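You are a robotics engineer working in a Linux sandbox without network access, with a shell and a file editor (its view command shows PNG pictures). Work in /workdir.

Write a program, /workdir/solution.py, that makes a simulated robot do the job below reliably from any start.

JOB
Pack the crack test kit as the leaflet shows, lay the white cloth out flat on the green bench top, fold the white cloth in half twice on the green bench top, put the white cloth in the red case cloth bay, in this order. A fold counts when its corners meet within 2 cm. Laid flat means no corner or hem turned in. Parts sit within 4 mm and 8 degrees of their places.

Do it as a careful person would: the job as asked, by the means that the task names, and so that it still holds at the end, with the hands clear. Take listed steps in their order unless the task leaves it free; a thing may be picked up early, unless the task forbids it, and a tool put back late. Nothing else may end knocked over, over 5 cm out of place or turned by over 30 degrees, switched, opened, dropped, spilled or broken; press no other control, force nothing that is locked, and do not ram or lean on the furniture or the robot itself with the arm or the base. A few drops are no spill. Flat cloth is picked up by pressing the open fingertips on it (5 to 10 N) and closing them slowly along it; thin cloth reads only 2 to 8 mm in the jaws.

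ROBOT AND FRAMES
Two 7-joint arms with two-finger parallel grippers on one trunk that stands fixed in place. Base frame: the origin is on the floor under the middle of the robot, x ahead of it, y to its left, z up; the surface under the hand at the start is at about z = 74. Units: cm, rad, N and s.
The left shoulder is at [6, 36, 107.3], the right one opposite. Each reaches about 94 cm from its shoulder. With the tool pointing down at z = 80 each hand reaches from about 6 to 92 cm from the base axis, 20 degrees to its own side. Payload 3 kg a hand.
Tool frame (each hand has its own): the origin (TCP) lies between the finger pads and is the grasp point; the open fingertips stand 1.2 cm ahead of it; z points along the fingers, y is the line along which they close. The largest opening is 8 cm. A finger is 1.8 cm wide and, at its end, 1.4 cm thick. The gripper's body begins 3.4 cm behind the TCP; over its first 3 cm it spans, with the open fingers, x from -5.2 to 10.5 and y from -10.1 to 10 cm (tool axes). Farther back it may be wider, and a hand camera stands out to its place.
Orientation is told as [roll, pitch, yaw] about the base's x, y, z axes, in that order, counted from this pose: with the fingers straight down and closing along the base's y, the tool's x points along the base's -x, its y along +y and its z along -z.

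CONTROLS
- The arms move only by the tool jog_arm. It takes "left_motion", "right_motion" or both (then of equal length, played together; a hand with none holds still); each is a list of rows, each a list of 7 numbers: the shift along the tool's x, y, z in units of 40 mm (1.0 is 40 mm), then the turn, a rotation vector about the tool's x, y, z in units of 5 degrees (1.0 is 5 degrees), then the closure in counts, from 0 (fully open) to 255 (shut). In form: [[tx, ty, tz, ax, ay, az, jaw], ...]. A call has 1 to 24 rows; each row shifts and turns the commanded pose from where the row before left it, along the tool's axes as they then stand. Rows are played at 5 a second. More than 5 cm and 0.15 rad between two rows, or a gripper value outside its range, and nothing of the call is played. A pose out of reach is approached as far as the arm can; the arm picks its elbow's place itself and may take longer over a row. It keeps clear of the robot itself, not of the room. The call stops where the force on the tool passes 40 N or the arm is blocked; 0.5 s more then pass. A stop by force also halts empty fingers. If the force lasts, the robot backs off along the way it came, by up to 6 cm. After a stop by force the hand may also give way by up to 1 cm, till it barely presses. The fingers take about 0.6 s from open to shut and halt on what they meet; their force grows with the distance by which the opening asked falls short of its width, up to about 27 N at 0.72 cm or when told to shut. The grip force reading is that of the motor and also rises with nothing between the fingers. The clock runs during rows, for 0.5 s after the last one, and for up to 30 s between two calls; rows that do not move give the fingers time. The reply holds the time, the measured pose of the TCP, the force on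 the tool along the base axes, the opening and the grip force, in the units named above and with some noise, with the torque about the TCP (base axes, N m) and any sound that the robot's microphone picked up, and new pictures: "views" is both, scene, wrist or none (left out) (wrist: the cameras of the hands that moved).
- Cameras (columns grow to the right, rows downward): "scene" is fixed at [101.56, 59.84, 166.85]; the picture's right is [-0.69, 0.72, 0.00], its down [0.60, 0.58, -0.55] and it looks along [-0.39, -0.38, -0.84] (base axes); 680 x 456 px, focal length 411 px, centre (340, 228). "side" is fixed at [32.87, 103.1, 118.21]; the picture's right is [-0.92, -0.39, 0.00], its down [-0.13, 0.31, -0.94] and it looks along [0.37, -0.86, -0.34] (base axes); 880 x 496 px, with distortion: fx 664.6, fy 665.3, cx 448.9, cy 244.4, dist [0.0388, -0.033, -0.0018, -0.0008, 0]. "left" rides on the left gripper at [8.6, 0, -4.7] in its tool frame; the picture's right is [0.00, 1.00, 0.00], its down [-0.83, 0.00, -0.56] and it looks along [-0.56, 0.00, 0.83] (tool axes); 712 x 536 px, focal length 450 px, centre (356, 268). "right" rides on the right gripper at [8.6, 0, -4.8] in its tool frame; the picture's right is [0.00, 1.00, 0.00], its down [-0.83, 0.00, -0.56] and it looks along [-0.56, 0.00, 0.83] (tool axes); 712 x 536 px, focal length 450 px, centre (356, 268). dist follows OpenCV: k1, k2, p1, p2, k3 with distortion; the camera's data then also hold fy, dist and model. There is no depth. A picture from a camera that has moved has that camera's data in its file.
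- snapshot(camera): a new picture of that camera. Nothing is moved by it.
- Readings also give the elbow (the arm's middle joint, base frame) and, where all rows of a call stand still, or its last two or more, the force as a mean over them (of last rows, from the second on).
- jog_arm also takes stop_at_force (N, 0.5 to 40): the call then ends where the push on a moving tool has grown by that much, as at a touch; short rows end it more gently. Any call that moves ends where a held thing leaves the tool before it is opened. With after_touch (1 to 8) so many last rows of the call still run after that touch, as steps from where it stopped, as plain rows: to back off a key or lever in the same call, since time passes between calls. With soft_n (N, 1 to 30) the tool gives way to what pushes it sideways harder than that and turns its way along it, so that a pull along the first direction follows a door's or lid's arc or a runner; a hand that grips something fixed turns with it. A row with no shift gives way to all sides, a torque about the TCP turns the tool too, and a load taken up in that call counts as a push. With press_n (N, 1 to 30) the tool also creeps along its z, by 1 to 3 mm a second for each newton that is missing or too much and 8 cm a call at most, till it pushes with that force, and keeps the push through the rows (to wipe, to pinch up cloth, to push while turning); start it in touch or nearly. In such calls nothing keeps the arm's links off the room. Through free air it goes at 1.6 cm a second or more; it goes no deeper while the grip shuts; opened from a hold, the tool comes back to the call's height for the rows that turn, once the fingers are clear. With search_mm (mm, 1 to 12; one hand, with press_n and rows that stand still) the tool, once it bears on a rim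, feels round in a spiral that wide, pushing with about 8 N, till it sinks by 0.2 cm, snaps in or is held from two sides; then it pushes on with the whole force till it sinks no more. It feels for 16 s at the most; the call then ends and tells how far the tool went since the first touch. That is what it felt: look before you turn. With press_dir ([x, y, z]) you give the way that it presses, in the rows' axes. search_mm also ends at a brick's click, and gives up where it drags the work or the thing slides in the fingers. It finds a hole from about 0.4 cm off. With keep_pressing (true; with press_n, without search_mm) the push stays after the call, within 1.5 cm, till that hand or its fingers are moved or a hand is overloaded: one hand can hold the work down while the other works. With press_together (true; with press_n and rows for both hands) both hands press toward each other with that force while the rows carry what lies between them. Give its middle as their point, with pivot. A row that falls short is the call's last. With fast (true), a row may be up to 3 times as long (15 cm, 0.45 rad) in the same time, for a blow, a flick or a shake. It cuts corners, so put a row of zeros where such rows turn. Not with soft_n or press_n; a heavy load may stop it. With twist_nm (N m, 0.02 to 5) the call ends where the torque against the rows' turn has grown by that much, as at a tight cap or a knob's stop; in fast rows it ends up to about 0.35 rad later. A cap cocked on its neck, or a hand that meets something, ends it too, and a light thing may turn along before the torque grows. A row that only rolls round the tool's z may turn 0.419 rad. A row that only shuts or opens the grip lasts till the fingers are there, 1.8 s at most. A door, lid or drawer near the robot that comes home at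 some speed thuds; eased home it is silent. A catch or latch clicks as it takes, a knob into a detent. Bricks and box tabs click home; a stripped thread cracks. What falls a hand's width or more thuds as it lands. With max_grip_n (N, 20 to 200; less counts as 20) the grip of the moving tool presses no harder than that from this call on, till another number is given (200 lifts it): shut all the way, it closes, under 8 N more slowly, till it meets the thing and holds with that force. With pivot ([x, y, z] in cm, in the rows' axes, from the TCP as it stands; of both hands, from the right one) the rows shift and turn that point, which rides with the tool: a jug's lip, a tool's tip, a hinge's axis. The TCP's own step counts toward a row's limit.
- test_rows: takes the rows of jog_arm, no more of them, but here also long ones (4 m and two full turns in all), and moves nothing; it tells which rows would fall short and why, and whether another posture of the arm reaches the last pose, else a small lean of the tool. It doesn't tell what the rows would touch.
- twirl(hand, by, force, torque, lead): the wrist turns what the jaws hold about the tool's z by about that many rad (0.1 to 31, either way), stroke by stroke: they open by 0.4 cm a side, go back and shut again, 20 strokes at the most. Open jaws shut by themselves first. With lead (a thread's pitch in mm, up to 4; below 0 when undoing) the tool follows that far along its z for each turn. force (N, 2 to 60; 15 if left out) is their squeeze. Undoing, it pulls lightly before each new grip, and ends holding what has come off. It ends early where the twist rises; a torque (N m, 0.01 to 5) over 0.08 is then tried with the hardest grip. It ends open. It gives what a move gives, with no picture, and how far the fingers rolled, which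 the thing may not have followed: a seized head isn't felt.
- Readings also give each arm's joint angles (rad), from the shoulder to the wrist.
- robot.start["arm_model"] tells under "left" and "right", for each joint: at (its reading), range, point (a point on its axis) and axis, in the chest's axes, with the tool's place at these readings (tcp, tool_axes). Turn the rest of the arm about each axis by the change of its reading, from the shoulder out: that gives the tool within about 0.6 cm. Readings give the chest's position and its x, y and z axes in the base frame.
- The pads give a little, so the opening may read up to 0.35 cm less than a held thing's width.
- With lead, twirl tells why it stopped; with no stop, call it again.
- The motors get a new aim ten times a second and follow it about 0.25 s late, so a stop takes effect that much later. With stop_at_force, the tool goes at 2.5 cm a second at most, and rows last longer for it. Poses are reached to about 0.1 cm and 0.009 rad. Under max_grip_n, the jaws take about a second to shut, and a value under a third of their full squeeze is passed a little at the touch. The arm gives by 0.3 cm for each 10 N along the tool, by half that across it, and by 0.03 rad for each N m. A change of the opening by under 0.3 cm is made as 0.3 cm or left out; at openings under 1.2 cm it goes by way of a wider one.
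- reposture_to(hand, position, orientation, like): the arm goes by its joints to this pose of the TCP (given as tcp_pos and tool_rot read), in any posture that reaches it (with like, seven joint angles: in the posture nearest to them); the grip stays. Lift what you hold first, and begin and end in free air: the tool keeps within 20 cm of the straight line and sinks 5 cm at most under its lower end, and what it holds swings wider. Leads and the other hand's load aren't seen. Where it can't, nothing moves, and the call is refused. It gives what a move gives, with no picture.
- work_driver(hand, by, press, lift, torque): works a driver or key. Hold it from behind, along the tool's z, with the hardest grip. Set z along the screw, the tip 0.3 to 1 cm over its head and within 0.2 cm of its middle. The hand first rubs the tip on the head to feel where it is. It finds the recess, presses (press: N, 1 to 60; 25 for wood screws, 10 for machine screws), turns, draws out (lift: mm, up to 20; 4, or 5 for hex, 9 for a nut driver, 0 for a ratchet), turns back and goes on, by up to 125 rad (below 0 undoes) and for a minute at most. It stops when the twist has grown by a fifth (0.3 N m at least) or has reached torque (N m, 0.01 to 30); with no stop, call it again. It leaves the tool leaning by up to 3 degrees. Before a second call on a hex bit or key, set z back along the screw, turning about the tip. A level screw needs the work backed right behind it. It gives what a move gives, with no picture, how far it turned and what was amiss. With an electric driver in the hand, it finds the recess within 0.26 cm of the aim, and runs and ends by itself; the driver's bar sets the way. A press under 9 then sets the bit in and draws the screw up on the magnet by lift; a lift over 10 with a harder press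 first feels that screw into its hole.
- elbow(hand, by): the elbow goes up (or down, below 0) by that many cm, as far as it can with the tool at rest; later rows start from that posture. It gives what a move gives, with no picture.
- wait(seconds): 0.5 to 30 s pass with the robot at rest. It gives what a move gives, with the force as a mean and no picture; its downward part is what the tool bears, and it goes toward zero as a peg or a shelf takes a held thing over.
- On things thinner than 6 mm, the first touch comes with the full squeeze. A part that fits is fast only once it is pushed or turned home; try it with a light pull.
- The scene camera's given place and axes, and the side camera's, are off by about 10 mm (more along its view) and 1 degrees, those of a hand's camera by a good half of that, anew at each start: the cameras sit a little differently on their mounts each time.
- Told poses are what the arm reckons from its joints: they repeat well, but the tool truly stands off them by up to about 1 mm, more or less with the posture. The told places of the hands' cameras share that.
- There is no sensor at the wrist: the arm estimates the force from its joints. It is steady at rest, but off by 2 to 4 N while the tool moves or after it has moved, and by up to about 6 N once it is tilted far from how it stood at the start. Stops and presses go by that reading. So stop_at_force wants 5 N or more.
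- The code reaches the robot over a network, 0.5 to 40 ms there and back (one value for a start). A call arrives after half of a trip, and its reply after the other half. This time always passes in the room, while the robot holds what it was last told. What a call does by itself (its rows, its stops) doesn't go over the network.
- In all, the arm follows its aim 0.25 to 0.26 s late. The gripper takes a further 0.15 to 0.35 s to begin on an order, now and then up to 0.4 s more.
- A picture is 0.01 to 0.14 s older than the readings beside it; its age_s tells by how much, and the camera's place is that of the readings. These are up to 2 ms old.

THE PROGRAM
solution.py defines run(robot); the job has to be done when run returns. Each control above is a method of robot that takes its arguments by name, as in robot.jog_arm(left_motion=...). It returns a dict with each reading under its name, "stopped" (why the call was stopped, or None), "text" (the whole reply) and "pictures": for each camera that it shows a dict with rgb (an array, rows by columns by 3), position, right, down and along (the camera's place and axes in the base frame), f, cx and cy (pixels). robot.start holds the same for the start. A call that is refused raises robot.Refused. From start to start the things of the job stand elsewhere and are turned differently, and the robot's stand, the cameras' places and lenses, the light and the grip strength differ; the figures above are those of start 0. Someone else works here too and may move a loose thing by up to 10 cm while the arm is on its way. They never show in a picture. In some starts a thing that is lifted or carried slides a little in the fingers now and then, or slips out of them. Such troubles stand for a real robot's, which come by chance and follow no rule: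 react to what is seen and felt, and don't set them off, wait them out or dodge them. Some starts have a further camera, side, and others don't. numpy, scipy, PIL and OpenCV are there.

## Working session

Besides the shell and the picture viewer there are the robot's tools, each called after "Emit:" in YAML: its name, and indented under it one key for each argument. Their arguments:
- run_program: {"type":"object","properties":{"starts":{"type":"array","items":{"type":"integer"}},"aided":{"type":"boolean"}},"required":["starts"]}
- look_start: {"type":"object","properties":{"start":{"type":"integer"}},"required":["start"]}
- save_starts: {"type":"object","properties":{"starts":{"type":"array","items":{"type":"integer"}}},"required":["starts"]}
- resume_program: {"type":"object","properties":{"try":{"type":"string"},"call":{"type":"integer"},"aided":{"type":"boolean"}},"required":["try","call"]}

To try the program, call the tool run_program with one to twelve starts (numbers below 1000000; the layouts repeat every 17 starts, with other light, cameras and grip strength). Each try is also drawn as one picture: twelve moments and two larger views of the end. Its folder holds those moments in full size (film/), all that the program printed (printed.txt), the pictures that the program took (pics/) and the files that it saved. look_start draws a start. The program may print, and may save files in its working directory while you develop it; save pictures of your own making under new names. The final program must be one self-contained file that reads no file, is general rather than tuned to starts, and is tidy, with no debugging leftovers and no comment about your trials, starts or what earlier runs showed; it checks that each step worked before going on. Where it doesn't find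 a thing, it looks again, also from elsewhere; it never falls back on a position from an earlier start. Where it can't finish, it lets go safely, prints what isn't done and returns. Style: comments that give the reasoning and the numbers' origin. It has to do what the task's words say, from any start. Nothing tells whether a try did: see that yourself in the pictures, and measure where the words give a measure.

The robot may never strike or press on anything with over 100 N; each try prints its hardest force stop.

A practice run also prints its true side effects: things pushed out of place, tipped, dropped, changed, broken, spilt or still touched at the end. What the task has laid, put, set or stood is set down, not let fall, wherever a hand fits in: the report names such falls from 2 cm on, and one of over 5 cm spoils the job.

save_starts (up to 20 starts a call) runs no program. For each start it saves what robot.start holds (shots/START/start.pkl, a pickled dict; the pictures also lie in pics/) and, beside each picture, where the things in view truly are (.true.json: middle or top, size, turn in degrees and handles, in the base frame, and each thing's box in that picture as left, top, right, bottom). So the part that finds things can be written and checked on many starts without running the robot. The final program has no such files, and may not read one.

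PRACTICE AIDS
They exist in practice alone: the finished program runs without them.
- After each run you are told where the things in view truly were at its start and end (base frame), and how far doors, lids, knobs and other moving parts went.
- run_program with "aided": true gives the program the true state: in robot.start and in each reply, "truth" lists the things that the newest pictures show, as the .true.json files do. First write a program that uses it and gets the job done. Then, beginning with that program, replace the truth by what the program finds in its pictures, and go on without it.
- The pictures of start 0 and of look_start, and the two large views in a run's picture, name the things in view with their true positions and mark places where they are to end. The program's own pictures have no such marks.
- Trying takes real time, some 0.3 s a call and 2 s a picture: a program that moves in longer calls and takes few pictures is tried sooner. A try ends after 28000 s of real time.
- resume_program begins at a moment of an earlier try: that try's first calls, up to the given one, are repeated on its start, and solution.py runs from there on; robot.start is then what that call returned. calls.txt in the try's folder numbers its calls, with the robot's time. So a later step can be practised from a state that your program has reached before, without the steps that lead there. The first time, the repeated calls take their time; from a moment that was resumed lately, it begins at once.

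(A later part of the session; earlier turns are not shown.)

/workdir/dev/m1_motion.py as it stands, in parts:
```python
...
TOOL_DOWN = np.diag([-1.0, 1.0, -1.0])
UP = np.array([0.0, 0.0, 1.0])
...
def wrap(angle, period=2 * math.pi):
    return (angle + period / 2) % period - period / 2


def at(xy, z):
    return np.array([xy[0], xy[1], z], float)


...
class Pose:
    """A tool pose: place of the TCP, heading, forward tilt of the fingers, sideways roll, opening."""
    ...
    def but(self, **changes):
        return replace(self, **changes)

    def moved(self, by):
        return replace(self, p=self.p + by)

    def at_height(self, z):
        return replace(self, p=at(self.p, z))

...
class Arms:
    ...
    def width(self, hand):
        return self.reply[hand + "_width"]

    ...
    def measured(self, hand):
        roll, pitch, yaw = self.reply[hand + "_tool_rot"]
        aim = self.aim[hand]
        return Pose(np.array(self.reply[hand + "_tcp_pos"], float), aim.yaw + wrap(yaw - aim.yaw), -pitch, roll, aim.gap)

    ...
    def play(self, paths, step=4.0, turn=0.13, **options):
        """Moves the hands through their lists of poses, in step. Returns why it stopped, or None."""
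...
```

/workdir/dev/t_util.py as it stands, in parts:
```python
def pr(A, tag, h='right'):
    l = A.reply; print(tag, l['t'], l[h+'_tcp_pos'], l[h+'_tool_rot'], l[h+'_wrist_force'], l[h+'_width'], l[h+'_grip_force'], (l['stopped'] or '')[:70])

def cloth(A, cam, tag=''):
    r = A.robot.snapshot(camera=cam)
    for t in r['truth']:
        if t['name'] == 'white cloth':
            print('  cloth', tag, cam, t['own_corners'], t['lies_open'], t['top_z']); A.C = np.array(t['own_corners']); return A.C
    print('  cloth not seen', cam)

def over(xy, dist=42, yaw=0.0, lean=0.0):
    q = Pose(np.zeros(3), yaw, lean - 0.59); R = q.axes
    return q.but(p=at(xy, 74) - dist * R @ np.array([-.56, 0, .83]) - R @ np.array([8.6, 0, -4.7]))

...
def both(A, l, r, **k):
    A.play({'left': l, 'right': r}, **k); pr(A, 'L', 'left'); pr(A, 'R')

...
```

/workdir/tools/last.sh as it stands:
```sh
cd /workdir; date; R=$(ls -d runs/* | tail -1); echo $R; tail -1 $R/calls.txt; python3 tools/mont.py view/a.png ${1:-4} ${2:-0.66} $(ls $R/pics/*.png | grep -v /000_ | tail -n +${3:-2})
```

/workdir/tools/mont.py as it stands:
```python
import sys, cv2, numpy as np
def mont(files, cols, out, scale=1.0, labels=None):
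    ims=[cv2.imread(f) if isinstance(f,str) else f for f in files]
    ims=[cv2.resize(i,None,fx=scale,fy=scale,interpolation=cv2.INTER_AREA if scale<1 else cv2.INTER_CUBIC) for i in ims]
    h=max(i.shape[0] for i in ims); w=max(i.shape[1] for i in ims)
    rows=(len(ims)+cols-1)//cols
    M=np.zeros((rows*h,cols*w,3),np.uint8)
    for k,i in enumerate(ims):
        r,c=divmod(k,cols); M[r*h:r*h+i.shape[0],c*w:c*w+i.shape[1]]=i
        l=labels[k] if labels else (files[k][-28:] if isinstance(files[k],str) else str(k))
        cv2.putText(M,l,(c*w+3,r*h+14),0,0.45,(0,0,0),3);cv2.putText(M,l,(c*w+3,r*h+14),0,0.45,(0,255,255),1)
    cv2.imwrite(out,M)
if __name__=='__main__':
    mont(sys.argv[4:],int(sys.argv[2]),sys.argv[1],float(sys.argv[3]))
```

Emit:
resume_program:
  try: "007_start2"
  call: 107
  aided: true

```text
start 2: the program ran to its end; ended at 214 s after 23 calls; force stops 0; side effects: none; picture: runs/008_start2/film.png
truly, at the start (base frame, cm): blue cleaner can middle [62.7, -0.9, 81.5], turned 39.0 degrees; red dye can middle [53.6, 5.8, 81.5], turned -50.0 degrees; white developer can middle [44.2, 0.7, 81.5], turned -156.0 degrees; inspection torch middle [71.4, 9.2, 79.6], turned 99.0 degrees; stand magnifier middle [55.2, -7.4, 76.3], turned -77.0 degrees; brass block brush middle [42.8, -10.8, 76.0], turned -20.0 degrees; white cloth middle [60.1, -25.0, 74.6], its own corners [[48.9, -22.8, 74.2], [40.4, -38.3, 74.1], [73.2, -30.1, 74.1], [80.2, -10.2, 74.1]], 54% lying open; green bench top top [65.5, 0.0, 74.0], turned -90.0 degrees; red case cloth bay top [50.9, 33.8, 74.4], turned -90.0 degrees; red case middle [55.5, 30.0, 76.4], turned -90.0 degrees; test kit leaflet middle [86.1, 32.7, 87.3], turned -89.0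 degrees
truly, at the end (base frame, cm): blue cleaner can middle [67.4, 40.4, 81.9], turned 62.0 degrees; red dye can middle [67.4, 30.9, 81.9], turned -28.0 degrees; white developer can middle [67.4, 21.4, 81.9], turned -134.0 degrees; inspection torch middle [59.6, 18.5, 80.0], turned 122.0 degrees; stand magnifier middle [53.3, 18.7, 76.7], turned -54.0 degrees; brass block brush middle [44.7, 18.7, 76.4], turned -90.0 degrees; white cloth middle [55.0, -9.4, 74.3], its own corners [[70.7, -2.1, 74.1], [73.2, -24.5, 74.1], [42.1, -27.7, 74.1], [46.0, 7.9, 74.1]], 80% lying open; green bench top top [65.5, 0.0, 74.0], turned -90.0 degrees; red case cloth bay top [50.9, 33.9, 74.4], turned -90.0 degrees; red case middle [55.5, 30.0, 76.4], turned -90.0 degrees
2.7, -27.7, 74.0], [44.2, 8.7, 74.0]] 0.79 76.3
  cloth  right [[70.7, -2.1, 74.1], [73.2, -24.5, 74.1], [42.7, -27.7, 74.0], [44.2, 8.7, 74.0]] 0.79 76.3
L 193.7 [50.1, 3.58, 94.67] [-0.007, -0.003, -1.574] [-1.1, -0.5, 0.0] 0.0 12.5 
R 193.7 [49.97, -27.66, 94.78] [0.0, -0.007, 1.576] [1.3, -0.6, 0.6] 0.0 12.5 
L 195.8 [62.09, 3.59, 113.63] [-0.007, -0.003, -1.574] [-1.2, -0.4, 0.1] 0.0 12.4 
R 195.8 [62.0, -27.66, 113.83] [0.0, -0.007, 1.576] [-1.2, 0.0, -0.3] 0.0 12.3 
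  cloth  side [[70.7, -2.1, 74.1], [73.2, -24.5, 74.1], [42.1, -27.7, 74.1], [44.2, 8.6, 74.1]] 0.8 76.1
L 198.2 [62.16, 7.11, 113.7] [-0.005, -0.003, -1.574] [-0.7, 0.0, 1.1] 0.0 13.0 
R 198.2 [62.0, -31.21, 113.8] [0.0, -0.007, 1.576] [0.6, -0.6, 0.5] 0.0 12.1 
  cloth  scene [[70.7, -2.1, 74.1], [73.2, -24.5, 74.1], [42.1, -27.7, 74.1], [44.2, 8.6, 74.1]] 0.8 76.1
L 200.3 [77.13, 6.68, 112.66] [0.295, 0.0, -1.571] [-0.8, -1.4, 2.7] 0.0 12.7 
R 200.3 [77.03, -30.79, 112.83] [-0.302, -0.007, 1.571] [-2.6, -0.9, 1.9] 0.0 12.0 
  cloth  side [[70.7, -2.1, 74.1], [73.2, -24.5, 74.1], [42.1, -27.7, 74.1], [44.2, 8.6, 74.1]] 0.8 76.1
L 201.8 [72.12, 6.67, 105.65] [0.197, -0.004, -1.571] [-0.1, -1.3, 2.2] 0.0 12.7 
R 201.8 [72.0, -30.74, 105.83] [-0.204, -0.009, 1.571] [-0.7, -0.2, 1.6] 0.0 12.1 
  cloth  side [[70.7, -2.1, 74.1], [73.2, -24.5, 74.1], [42.1, -27.7, 74.1], [44.2, 8.6, 74.1]] 0.8 76.1
L 204.9 [55.0, 6.75, 87.67] [0.0, -0.002, -1.569] [0.3, 0.1, 0.2] 0.0 13.1 
R 204.9 [54.94, -30.68, 87.8] [-0.004, -0.003, 1.574] [0.1, -0.3, 2.2] 0.0 12.6 
  cloth  side [[70.7, -2.1, 74.1], [73.2, -24.5, 74.1], [42.1, -27.7, 74.1], [44.2, 8.6, 74.1]] 0.8 76.1
L 207.1 [42.98, 6.69, 77.28] [0.002, -0.002, -1.567] [-0.5, 0.1, 0.7] 0.0 12.6 
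R 207.1 [42.92, -30.65, 77.29] [-0.004, -0.003, 1.574] [0.3, -1.1, 2.0] 0.0 11.8 
L 208.4 [39.49, 6.68, 75.62] [0.002, -0.002, -1.569] [0.6, 0.6, 0.8] 0.0 12.9 
R 208.4 [39.49, -30.59, 75.69] [-0.004, -0.003, 1.574] [-0.6, -0.3, -0.1] 0.0 12.6 
  cloth  side [[70.7, -2.1, 74.1], [73.2, -24.5, 74.1], [42.1, -27.7, 74.1], [45.5, 7.8, 74.1]] 0.8 76.2
L 209.7 [39.48, 6.67, 75.63] [0.002, -0.002, -1.569] [0.3, 0.4, 1.0] 3.0 0.1 
R 209.7 [39.47, -30.61, 75.69] [-0.004, -0.003, 1.574] [-2.0, -0.6, -0.1] 3.0 0.1 
L 214.1 [45.03, 25.1, 107.73] [-0.002, 0.005, 0.0] [0.3, -1.3, 1.2] 8.0 0.1 
R 214.1 [62.25, -12.12, 111.3] [0.003, 0.59, 0.005] [-0.6, 0.2, 0.5] 8.0 0.0 
  cloth  right [[70.7, -2.1, 74.1], [73.2, -24.5, 74.1], [42.1, -27.7, 74.1], [46.0, 7.9, 74.1]] 0.8 76.2
```

```bash
cd /workdir; sh tools/last.sh 3 0.7 3; cat $(ls -d runs/* | tail -1)/printed.txt | head -16
```

```text
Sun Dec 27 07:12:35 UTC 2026
runs/008_start2
130 214.2 s snapshot
  cloth  right [[70.7, -2.2, 74.1], [73.2, -24.5, 74.1], [41.1, -27.8, 74.1], [43.2, 8.6, 74.1]] 0.82 76.3
L 186.1 [44.52, 6.79, 78.06] [-0.007, -0.003, -1.571] [-0.9, -0.6, 0.7] 2.98 0.1 
R 186.1 [43.37, -26.0, 77.93] [0.002, -0.002, 1.573] [0.1, 0.1, 0.4] 2.98 0.0 
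L 191.7 [44.47, 6.76, 75.44] [-0.007, -0.005, -1.572] [-2.8, -0.4, 7.3] 0.0 12.4 
R 191.7 [43.35, -25.96, 75.48] [0.0, -0.005, 1.576] [-1.5, 0.1, 6.6] 0.0 12.0 
  cloth  left [[70.7, -2.1, 74.1], [73.2, -24.5, 74.1], [42.7, -27.7, 74.0], [44.2, 8.7, 74.0]] 0.79 76.3
  cloth  right [[70.7, -2.1, 74.1], [73.2, -24.5, 74.1], [42.7, -27.7, 74.0], [44.2, 8.7, 74.0]] 0.79 76.3
L 193.7 [50.1, 3.58, 94.67] [-0.007, -0.003, -1.574] [-1.1, -0.5, 0.0] 0.0 12.5 
R 193.7 [49.97, -27.66, 94.78] [0.0, -0.007, 1.576] [1.3, -0.6, 0.6] 0.0 12.5 
L 195.8 [62.09, 3.59, 113.63] [-0.007, -0.003, -1.574] [-1.2, -0.4, 0.1] 0.0 12.4 
R 195.8 [62.0, -27.66, 113.83] [0.0, -0.007, 1.576] [-1.2, 0.0, -0.3] 0.0 12.3 
  cloth  side [[70.7, -2.1, 74.1], [73.2, -24.5, 74.1], [42.1, -27.7, 74.1], [44.2, 8.6, 74.1]] 0.8 76.1
L 198.2 [62.16, 7.11, 113.7] [-0.005, -0.003, -1.574] [-0.7, 0.0, 1.1] 0.0 13.0 
R 198.2 [62.0, -31.21, 113.8] [0.0, -0.007, 1.576] [0.6, -0.6, 0.5] 0.0 12.1 
  cloth  scene [[70.7, -2.1, 74.1], [73.2, -24.5, 74.1], [42.1, -27.7, 74.1], [44.2, 8.6, 74.1]] 0.8 76.1
L 200.3 [77.13, 6.68, 112.66] [0.295, 0.0, -1.571] [-0.8, -1.4, 2.7] 0.0 12.7 
```

View /workdir/view/a.png

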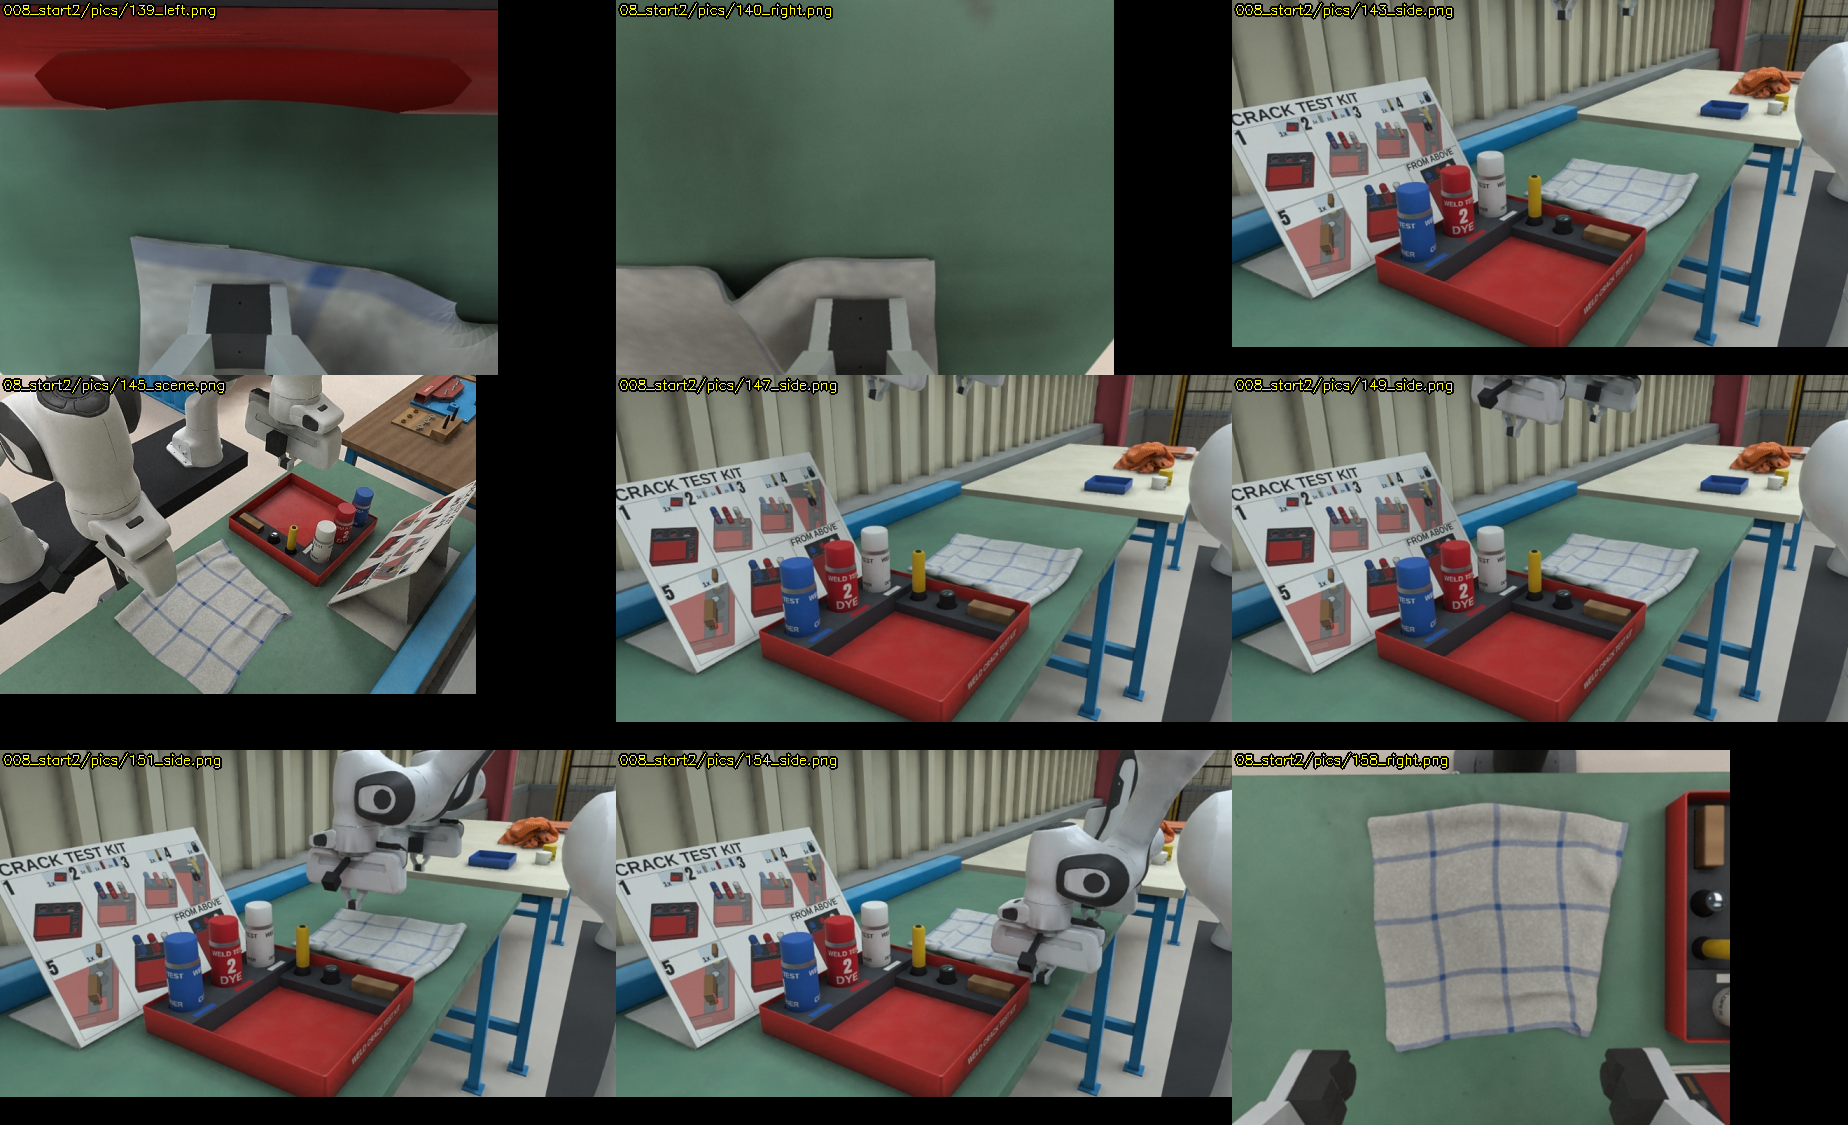

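```bash
cd /workdir; cat > dev/t1.py <<'E'

def run(robot):
    A = Arms(robot); C = cloth(A, 'right'); home = C.copy()
    Q = math.pi / 4; s = math.sqrt(.5)
    A.play({'left': [Pose(np.array([44., 5, 92]), -H)], 'right': [Pose(np.array([44., -26, 92]), H)]})
    for name, v, u, yaw, gap, press in [('x5 on', 3.2, 1.7, H, 5, 7), ('x5 off', 1.5, 1.7, H, 5, 7), ('across', 3.2 * s, 3.2 * s, Q, 4.5, 7), ('along', 2.5 * s, 2.5 * s, 3 * Q, 5, 7), ('x3 slow', 2.2, 1.7, H, 3, 7), ('x4', 2.4, 1.7, H, 4, 7)]:
        print('==', name)
        l = Pose(at(C[3, :2] + [v, -u], 76), -yaw, gap=gap); r = Pose(at(C[2, :2] + [v, u], 76), yaw, gap=gap)
        A.play({'left': [l.at_height(80), l.at_height(77)], 'right': [r.at_height(80), r.at_height(77)]})
        A.play({'left': [l.at_height(75.6)], 'right': [r.at_height(75.6)]}, step=.8)
        seq = lambda g: [g, g, g] + [g.but(gap=w) for w in np.arange(g.gap - .31, 1.2, -.31)] + [g.but(gap=0)] * 5
        both(A, seq(A.aim['left']), seq(A.aim['right']), press_n=press)
        both(A, [A.aim['left'].at_height(78)], [A.aim['right'].at_height(78)], step=1)
        C = cloth(A, 'left'); robot.snapshot(camera='right'); print('   rel', (C[3] - A.measured('left').p).round(1), (C[2] - A.measured('right').p).round(1))
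        l = A.aim['left'].but(p=at(home[3, :2] + [v - 2.5, -u], 76)); r = A.aim['right'].but(p=at(home[2, :2] + [v - 2.5, u], 76))
        if A.width('left') < .05: l = A.aim['left']
        if A.width('right') < .05: r = A.aim['right']
        A.play({'left': [l], 'right': [r]}, step=1); A.play({'left': [l.but(gap=gap)], 'right': [r.but(gap=gap)]})
        A.play({'left': [A.aim['left'].at_height(83)], 'right': [A.aim['right'].at_height(83)]}); C = cloth(A, 'left'); robot.snapshot(camera='right')
E
cat dev/m1_motion.py dev/t_util.py dev/t1.py > solution.py
```

```text
(no output)
```

Emit:
resume_program:
  try: "007_start2"
  call: 107
  aided: true

```text
start 2: the program ran to its end; ended at 309 s after 68 calls; force stops 0; side effects: none; picture: runs/009_start2/film.png
truly, at the start (base frame, cm): blue cleaner can middle [62.7, -0.9, 81.5], turned 39.0 degrees; red dye can middle [53.6, 5.8, 81.5], turned -50.0 degrees; white developer can middle [44.2, 0.7, 81.5], turned -156.0 degrees; inspection torch middle [71.4, 9.2, 79.6], turned 99.0 degrees; stand magnifier middle [55.2, -7.4, 76.3], turned -77.0 degrees; brass block brush middle [42.8, -10.8, 76.0], turned -20.0 degrees; white cloth middle [60.1, -25.0, 74.6], its own corners [[48.9, -22.8, 74.2], [40.4, -38.3, 74.1], [73.2, -30.1, 74.1], [80.2, -10.2, 74.1]], 54% lying open; green bench top top [65.5, 0.0, 74.0], turned -90.0 degrees; red case cloth bay top [50.9, 33.8, 74.4], turned -90.0 degrees; red case middle [55.5, 30.0, 76.4], turned -90.0 degrees; test kit leaflet middle [86.1, 32.7, 87.3], turned -89.0 degrees
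truly, at the end (base frame, cm): blue cleaner can middle [67.4, 40.4, 81.9], turned 62.0 degrees; red dye can middle [67.4, 30.9, 81.9], turned -28.0 degrees; white developer can middle [67.4, 21.4, 81.9], turned -134.0 degrees; inspection torch middle [59.6, 18.5, 80.0], turned 122.0 degrees; stand magnifier middle [53.3, 18.7, 76.7], turned -54.0 degrees; brass block brush middle [44.7, 18.7, 76.4], turned -90.0 degrees; white cloth middle [46.1, -6.4, 74.4], its own corners [[58.0, 5.5, 74.1], [64.8, -17.6, 74.1], [37.7, -28.4, 74.1], [41.1, 8.4, 74.1]], 67% lying open; green bench top top [65.5, 0.0, 74.0], turned -90.0 degrees; red case cloth bay top [50.9, 33.9, 74.4], turned -90.0 degrees; red case middle [55.5, 30.0, 76.4], turned -90.0 degrees
7, 74.1]] 0.68 78.4
   rel [-0.8  1.6 -3.6] [ 0.5 -1.8 -3.6]
  cloth  left [[62.9, 1.5, 74.1], [66.9, -21.9, 74.1], [38.6, -28.5, 74.3], [41.8, 8.5, 74.1]] 0.69 77.5
== across
L 240.4 [44.02, 6.16, 75.43] [-0.003, -0.003, -0.787] [-1.7, -4.0, 5.8] 0.7 3.0 
R 240.4 [40.84, -26.13, 75.52] [0.002, -0.01, 0.79] [-1.0, 2.1, 6.9] 0.7 3.7 
L 242.1 [43.97, 6.27, 77.78] [-0.001, -0.002, -0.787] [-0.2, -1.7, 0.7] 0.38 20.1 
R 242.1 [40.84, -26.23, 77.78] [0.002, -0.008, 0.79] [-0.6, 0.4, 1.2] 0.27 20.0 
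  cloth  left [[61.9, 1.8, 74.1], [66.4, -21.8, 74.1], [40.8, -28.6, 76.4], [42.4, 8.6, 74.1]] 0.65 78.5
   rel [-1.6  2.3 -3.7] [-0.  -2.4 -1.4]
  cloth  left [[61.3, 2.1, 74.1], [66.3, -21.3, 74.1], [39.7, -27.9, 74.1], [40.9, 8.0, 74.1]] 0.68 76.5
== along
L 262.0 [42.7, 6.37, 75.33] [0.0, -0.007, -2.356] [0.2, -0.7, 6.5] 1.06 18.0 
R 262.0 [41.45, -26.25, 75.48] [-0.002, -0.004, 2.359] [-1.3, -0.3, 7.4] 0.27 8.4 
L 263.1 [42.6, 6.42, 77.85] [-0.004, -0.007, -2.358] [-0.9, -0.2, -0.2] 1.06 18.3 
R 263.1 [41.41, -26.25, 77.8] [0.0, -0.003, 2.36] [0.2, -1.2, 1.1] 0.27 8.3 
  cloth  left [[59.6, 3.6, 74.1], [66.1, -19.6, 74.1], [40.5, -27.4, 75.3], [41.9, 7.9, 74.1]] 0.68 78.8
   rel [-0.7  1.5 -3.8] [-0.9 -1.1 -2.5]
  cloth  left [[59.9, 3.5, 74.1], [65.5, -20.0, 74.1], [38.0, -27.9, 74.1], [41.7, 8.3, 74.1]] 0.7 76.2
== x3 slow
L 279.8 [43.85, 6.54, 75.46] [-0.007, 0.001, -1.576] [-1.6, 0.3, 6.7] 0.53 3.1 
R 279.8 [40.24, -26.12, 75.82] [-0.002, -0.007, 1.569] [0.2, 0.1, 6.8] 0.47 12.6 
L 281.4 [43.86, 6.59, 77.75] [-0.002, -0.004, -1.574] [-0.8, 0.2, 0.9] 0.21 19.8 
R 281.4 [40.14, -26.1, 77.75] [-0.002, -0.007, 1.569] [-0.8, -1.1, 0.4] 0.27 20.3 
  cloth  left [[59.3, 4.1, 74.1], [65.5, -19.3, 74.1], [39.3, -28.1, 74.1], [43.0, 8.1, 74.1]] 0.68 77.7
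   rel [-0.9  1.5 -3.7] [-0.8 -2.  -3.7]
  cloth  left [[58.8, 4.7, 74.1], [65.5, -18.3, 74.1], [38.4, -28.3, 74.1], [40.8, 8.6, 74.1]] 0.69 76.1
== x4
L 299.3 [43.25, 6.94, 75.57] [-0.004, -0.004, -1.576] [0.8, -1.5, 6.9] 0.63 4.5 
R 299.3 [40.79, -26.58, 75.48] [0.002, -0.005, 1.567] [0.2, 1.0, 7.2] 0.4 5.8 
L 300.9 [43.21, 6.95, 77.74] [-0.005, -0.002, -1.576] [0.7, -0.3, 0.5] 0.23 20.3 
R 300.9 [40.73, -26.6, 77.87] [0.002, -0.004, 1.567] [-0.3, -0.8, -0.2] 0.38 5.9 
  cloth  left [[58.0, 5.4, 74.1], [64.8, -17.8, 74.1], [40.1, -28.4, 74.1], [42.5, 8.3, 74.1]] 0.64 78.5
   rel [-0.7  1.4 -3.6] [-0.6 -1.8 -3.8]
  cloth  left [[58.0, 5.5, 74.1], [64.8, -17.6, 74.1], [37.7, -28.4, 74.1], [41.1, 8.4, 74.1]] 0.67 76.8
```

```bash
cd /workdir; sh tools/last.sh 8 0.33 3; cat $(ls -d runs/* | tail -1)/printed.txt | grep -v '^R\|^L' | cut -c1-200;  cat $(ls -d runs/* | tail -1)/printed.txt | grep '^R\|^L' | awk '{printf "%s %s %s|", $1,$(NF-1),$NF} NR%4==0{print ""}'
```

```text
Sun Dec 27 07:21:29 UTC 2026
runs/009_start2
175 308.6 s snapshot
  cloth  right [[70.7, -2.2, 74.1], [73.2, -24.5, 74.1], [41.1, -27.8, 74.1], [43.2, 8.6, 74.1]] 0.82 76.3
== x5 on
  cloth  left [[69.3, -1.0, 74.1], [71.2, -25.0, 74.1], [43.5, -28.4, 74.5], [45.3, 8.0, 74.1]] 0.73 78.0
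   rel [-1.   1.2 -3.6] [-0.7 -2.6 -3.2]
  cloth  left [[66.9, -0.9, 74.1], [68.9, -25.2, 74.1], [40.5, -28.6, 74.6], [44.6, 7.7, 74.1]] 0.74 76.6
== x5 off
  cloth  left [[65.2, 0.3, 74.1], [68.7, -23.6, 74.1], [42.4, -28.7, 74.1], [45.2, 7.7, 74.1]] 0.68 78.4
   rel [-0.8  1.6 -3.6] [ 0.5 -1.8 -3.6]
  cloth  left [[62.9, 1.5, 74.1], [66.9, -21.9, 74.1], [38.6, -28.5, 74.3], [41.8, 8.5, 74.1]] 0.69 77.5
== across
  cloth  left [[61.9, 1.8, 74.1], [66.4, -21.8, 74.1], [40.8, -28.6, 76.4], [42.4, 8.6, 74.1]] 0.65 78.5
   rel [-1.6  2.3 -3.7] [-0.  -2.4 -1.4]
  cloth  left [[61.3, 2.1, 74.1], [66.3, -21.3, 74.1], [39.7, -27.9, 74.1], [40.9, 8.0, 74.1]] 0.68 76.5
== along
  cloth  left [[59.6, 3.6, 74.1], [66.1, -19.6, 74.1], [40.5, -27.4, 75.3], [41.9, 7.9, 74.1]] 0.68 78.8
   rel [-0.7  1.5 -3.8] [-0.9 -1.1 -2.5]
  cloth  left [[59.9, 3.5, 74.1], [65.5, -20.0, 74.1], [38.0, -27.9, 74.1], [41.7, 8.3, 74.1]] 0.7 76.2
== x3 slow
  cloth  left [[59.3, 4.1, 74.1], [65.5, -19.3, 74.1], [39.3, -28.1, 74.1], [43.0, 8.1, 74.1]] 0.68 77.7
   rel [-0.9  1.5 -3.7] [-0.8 -2.  -3.7]
  cloth  left [[58.8, 4.7, 74.1], [65.5, -18.3, 74.1], [38.4, -28.3, 74.1], [40.8, 8.6, 74.1]] 0.69 76.1
== x4
  cloth  left [[58.0, 5.4, 74.1], [64.8, -17.8, 74.1], [40.1, -28.4, 74.1], [42.5, 8.3, 74.1]] 0.64 78.5
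   rel [-0.7  1.4 -3.6] [-0.6 -1.8 -3.8]
  cloth  left [[58.0, 5.5, 74.1], [64.8, -17.6, 74.1], [37.7, -28.4, 74.1], [41.1, 8.4, 74.1]] 0.67 76.8
L 0.44 3.7|R 0.46 3.0|L 0.38 3.1|R 0.27 19.8|
L 0.32 20.2|R 0.4 2.5|L 0.32 20.1|R 0.25 19.9|
L 0.7 3.0|R 0.7 3.7|L 0.38 20.1|R 0.27 20.0|
L 1.06 18.0|R 0.27 8.4|L 1.06 18.3|R 0.27 8.3|
L 0.53 3.1|R 0.47 12.6|L 0.21 19.8|R 0.27 20.3|
L 0.63 4.5|R 0.4 5.8|L 0.23 20.3|R 0.38 5.9|
```

View /workdir/view/a.png

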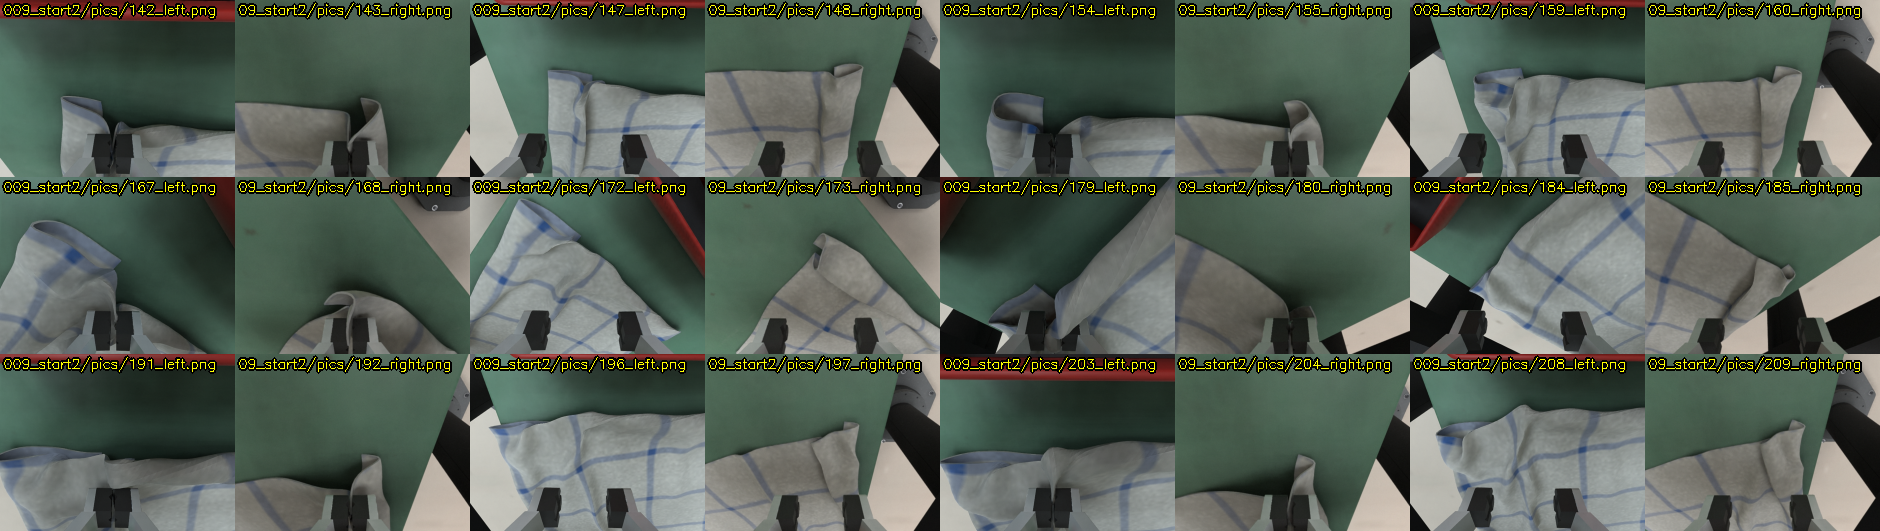

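```bash
cd /workdir/runs; python3 ../tools/mont.py ../view/a.png 3 0.85 009_start2/pics/{142_left,143_right,147_left,168_right,180_right}.png 008_start2/pics/139_left.png; cat 009_start2/calls.txt | sed -n 108,122p | tr '\n' ';'; head -6 009_start2/printed.txt
```

```text
108 181.8 s snapshot;109 185.2 s jog_arm;110 186.7 s jog_arm;111 187.6 s jog_arm;112 197.6 s jog_arm;113 199.2 s jog_arm;114 199.2 s snapshot;115 199.2 s snapshot;116 200.5 s jog_arm;117 202.2 s jog_arm;118 203.2 s jog_arm;119 203.2 s snapshot;120 203.2 s snapshot;121 204.3 s jog_arm;122 205.2 s jog_arm;  cloth  right [[70.7, -2.2, 74.1], [73.2, -24.5, 74.1], [41.1, -27.8, 74.1], [43.2, 8.6, 74.1]] 0.82 76.3
== x5 on
L 197.6 [46.44, 6.7, 75.46] [-0.002, -0.002, -1.569] [-1.3, -2.0, 7.3] 0.44 3.7 
R 197.6 [44.26, -25.83, 75.47] [0.004, -0.005, 1.569] [0.6, 0.1, 7.1] 0.46 3.0 
L 199.2 [46.3, 6.81, 77.72] [-0.003, 0.0, -1.569] [-0.3, -2.2, 0.2] 0.38 3.1 
R 199.2 [44.24, -25.84, 77.75] [0.005, -0.005, 1.569] [-0.6, -1.4, -0.4] 0.27 19.8 
```

View /workdir/view/a.png

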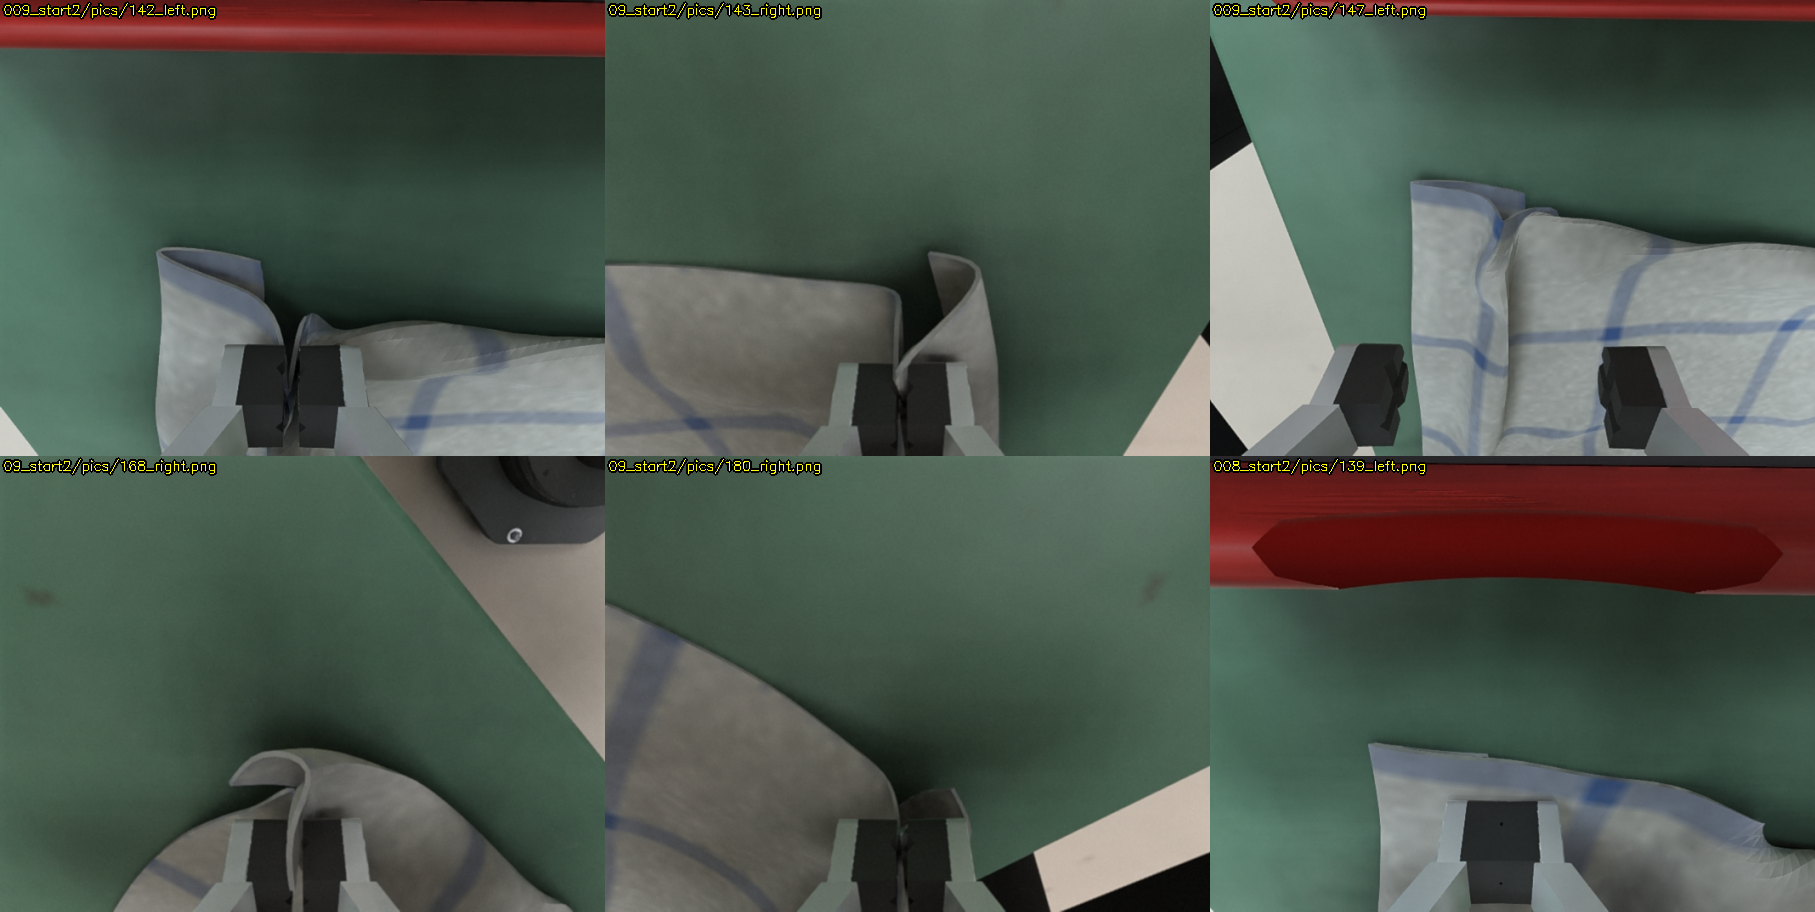

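```bash
cd /workdir
sed -n 94,100p runs/007_start2/calls.txt | tr '\n' ';'
cat >> dev/t_util.py <<'E'

def lean(q, fwd):
    """pose q leaned forward (about base y) by fwd"""
    R = Rotation.from_rotvec([0, -fwd, 0]).as_matrix() @ q.axes @ TOOL_DOWN
    r, p, y = Rotation.from_matrix(R).as_euler('xyz')
    return q.but(yaw=q.yaw + wrap(y - q.yaw), tilt=-p, roll=r)

def grab(A, poses, press=7, dw=0.35):
    A.play({h: [g.at_height(min(A.aim[h].p[2], 90)), g.at_height(77.5)] for h, g in poses.items()})
    A.play({h: [g.at_height(75.5)] for h, g in poses.items()}, step=.7)
    def seq(g):
        ws = [g.gap] * 3 + list(np.linspace(g.gap - dw, 1.2, 9)) + [0] * 6
        return [g.but(gap=w, p=g.p + [0.004 * (i % 2), 0, 0]) for i, w in enumerate(ws)]
    A.play({h: seq(A.aim[h]) for h in poses}, press_n=press)
    for h in poses: pr(A, 'grab', h)
E
cat > dev/t1.py <<'E'

def run(robot):
    A = Arms(robot); L, R = A.aim['left'], A.aim['right']; y0 = -14
    s = L.p[1] - R.p[1] - 1
    P = lambda x, z, s, t=0: ([lean(L.but(p=np.array([x, y0 + s / 2, z])), t)], [lean(R.but(p=np.array([x, y0 - s / 2, z])), t)])
    both(A, *P(30, 114, s), step=3); both(A, *P(30, 105, s), step=3); cloth(A, 'side')
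    both(A, *P(46, 103, s), step=2); cloth(A, 'side')
    both(A, *P(70, 78, s), step=3)
    both(A, [A.aim['left'].but(gap=3)], [A.aim['right'].but(gap=3)])
    both(A, [A.aim['left'].moved(UP * 22), Pose(np.array([42., 20, 100]), -.8)], [A.aim['right'].moved(UP * 22), over((55, y0))]); C = cloth(A, 'right')
    k = 3.0 * math.sqrt(.5); Q = math.pi / 4
    grab(A, {'left': Pose(at(C[3, :2] + [k, -k], 76), -Q, gap=4), 'right': Pose(at(C[2, :2] + [k, k], 76), Q, gap=4)})
    both(A, [A.aim['left'].at_height(79)], [A.aim['right'].at_height(79)], step=1); C = cloth(A, 'left'); robot.snapshot(camera='right')
    if min(A.width('left'), A.width('right')) < .08: return
    L, R = A.aim['left'], A.aim['right']
    both(A, *P(50, 97, 30), step=4); both(A, *P(64, 114, 30), step=4)
    both(A, *P(64, 114, 38), step=0.4, stop_at_force=5); cloth(A, 'scene')
    s = A.aim['left'].p[1] - A.aim['right'].p[1] - 0.8
    both(A, *P(82, 113, s, 0.6), step=3); cloth(A, 'side')
    both(A, *P(74, 105, s, 0.4), step=2); both(A, *P(66, 103, s, 0.2), step=2); cloth(A, 'side')
    both(A, *P(44, 78, s), step=3); both(A, *P(40, 75.6, s), step=1); cloth(A, 'left'); robot.snapshot(camera='right')
    both(A, [A.aim['left'].but(gap=4)], [A.aim['right'].but(gap=4)])
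    both(A, [A.aim['left'].moved(UP * 22), Pose(np.array([42., 22, 100]), -.8)], [A.aim['right'].moved(UP * 22), over((57, y0), 48)]); cloth(A, 'right')
E
cat dev/m1_motion.py dev/t_util.py dev/t1.py > solution.py
```

```text
94 166.4 s jog_arm;95 166.4 s snapshot;96 166.4 s snapshot;97 168.9 s jog_arm;98 168.9 s snapshot;99 170.2 s jog_arm;100 170.3 s snapshot;
```

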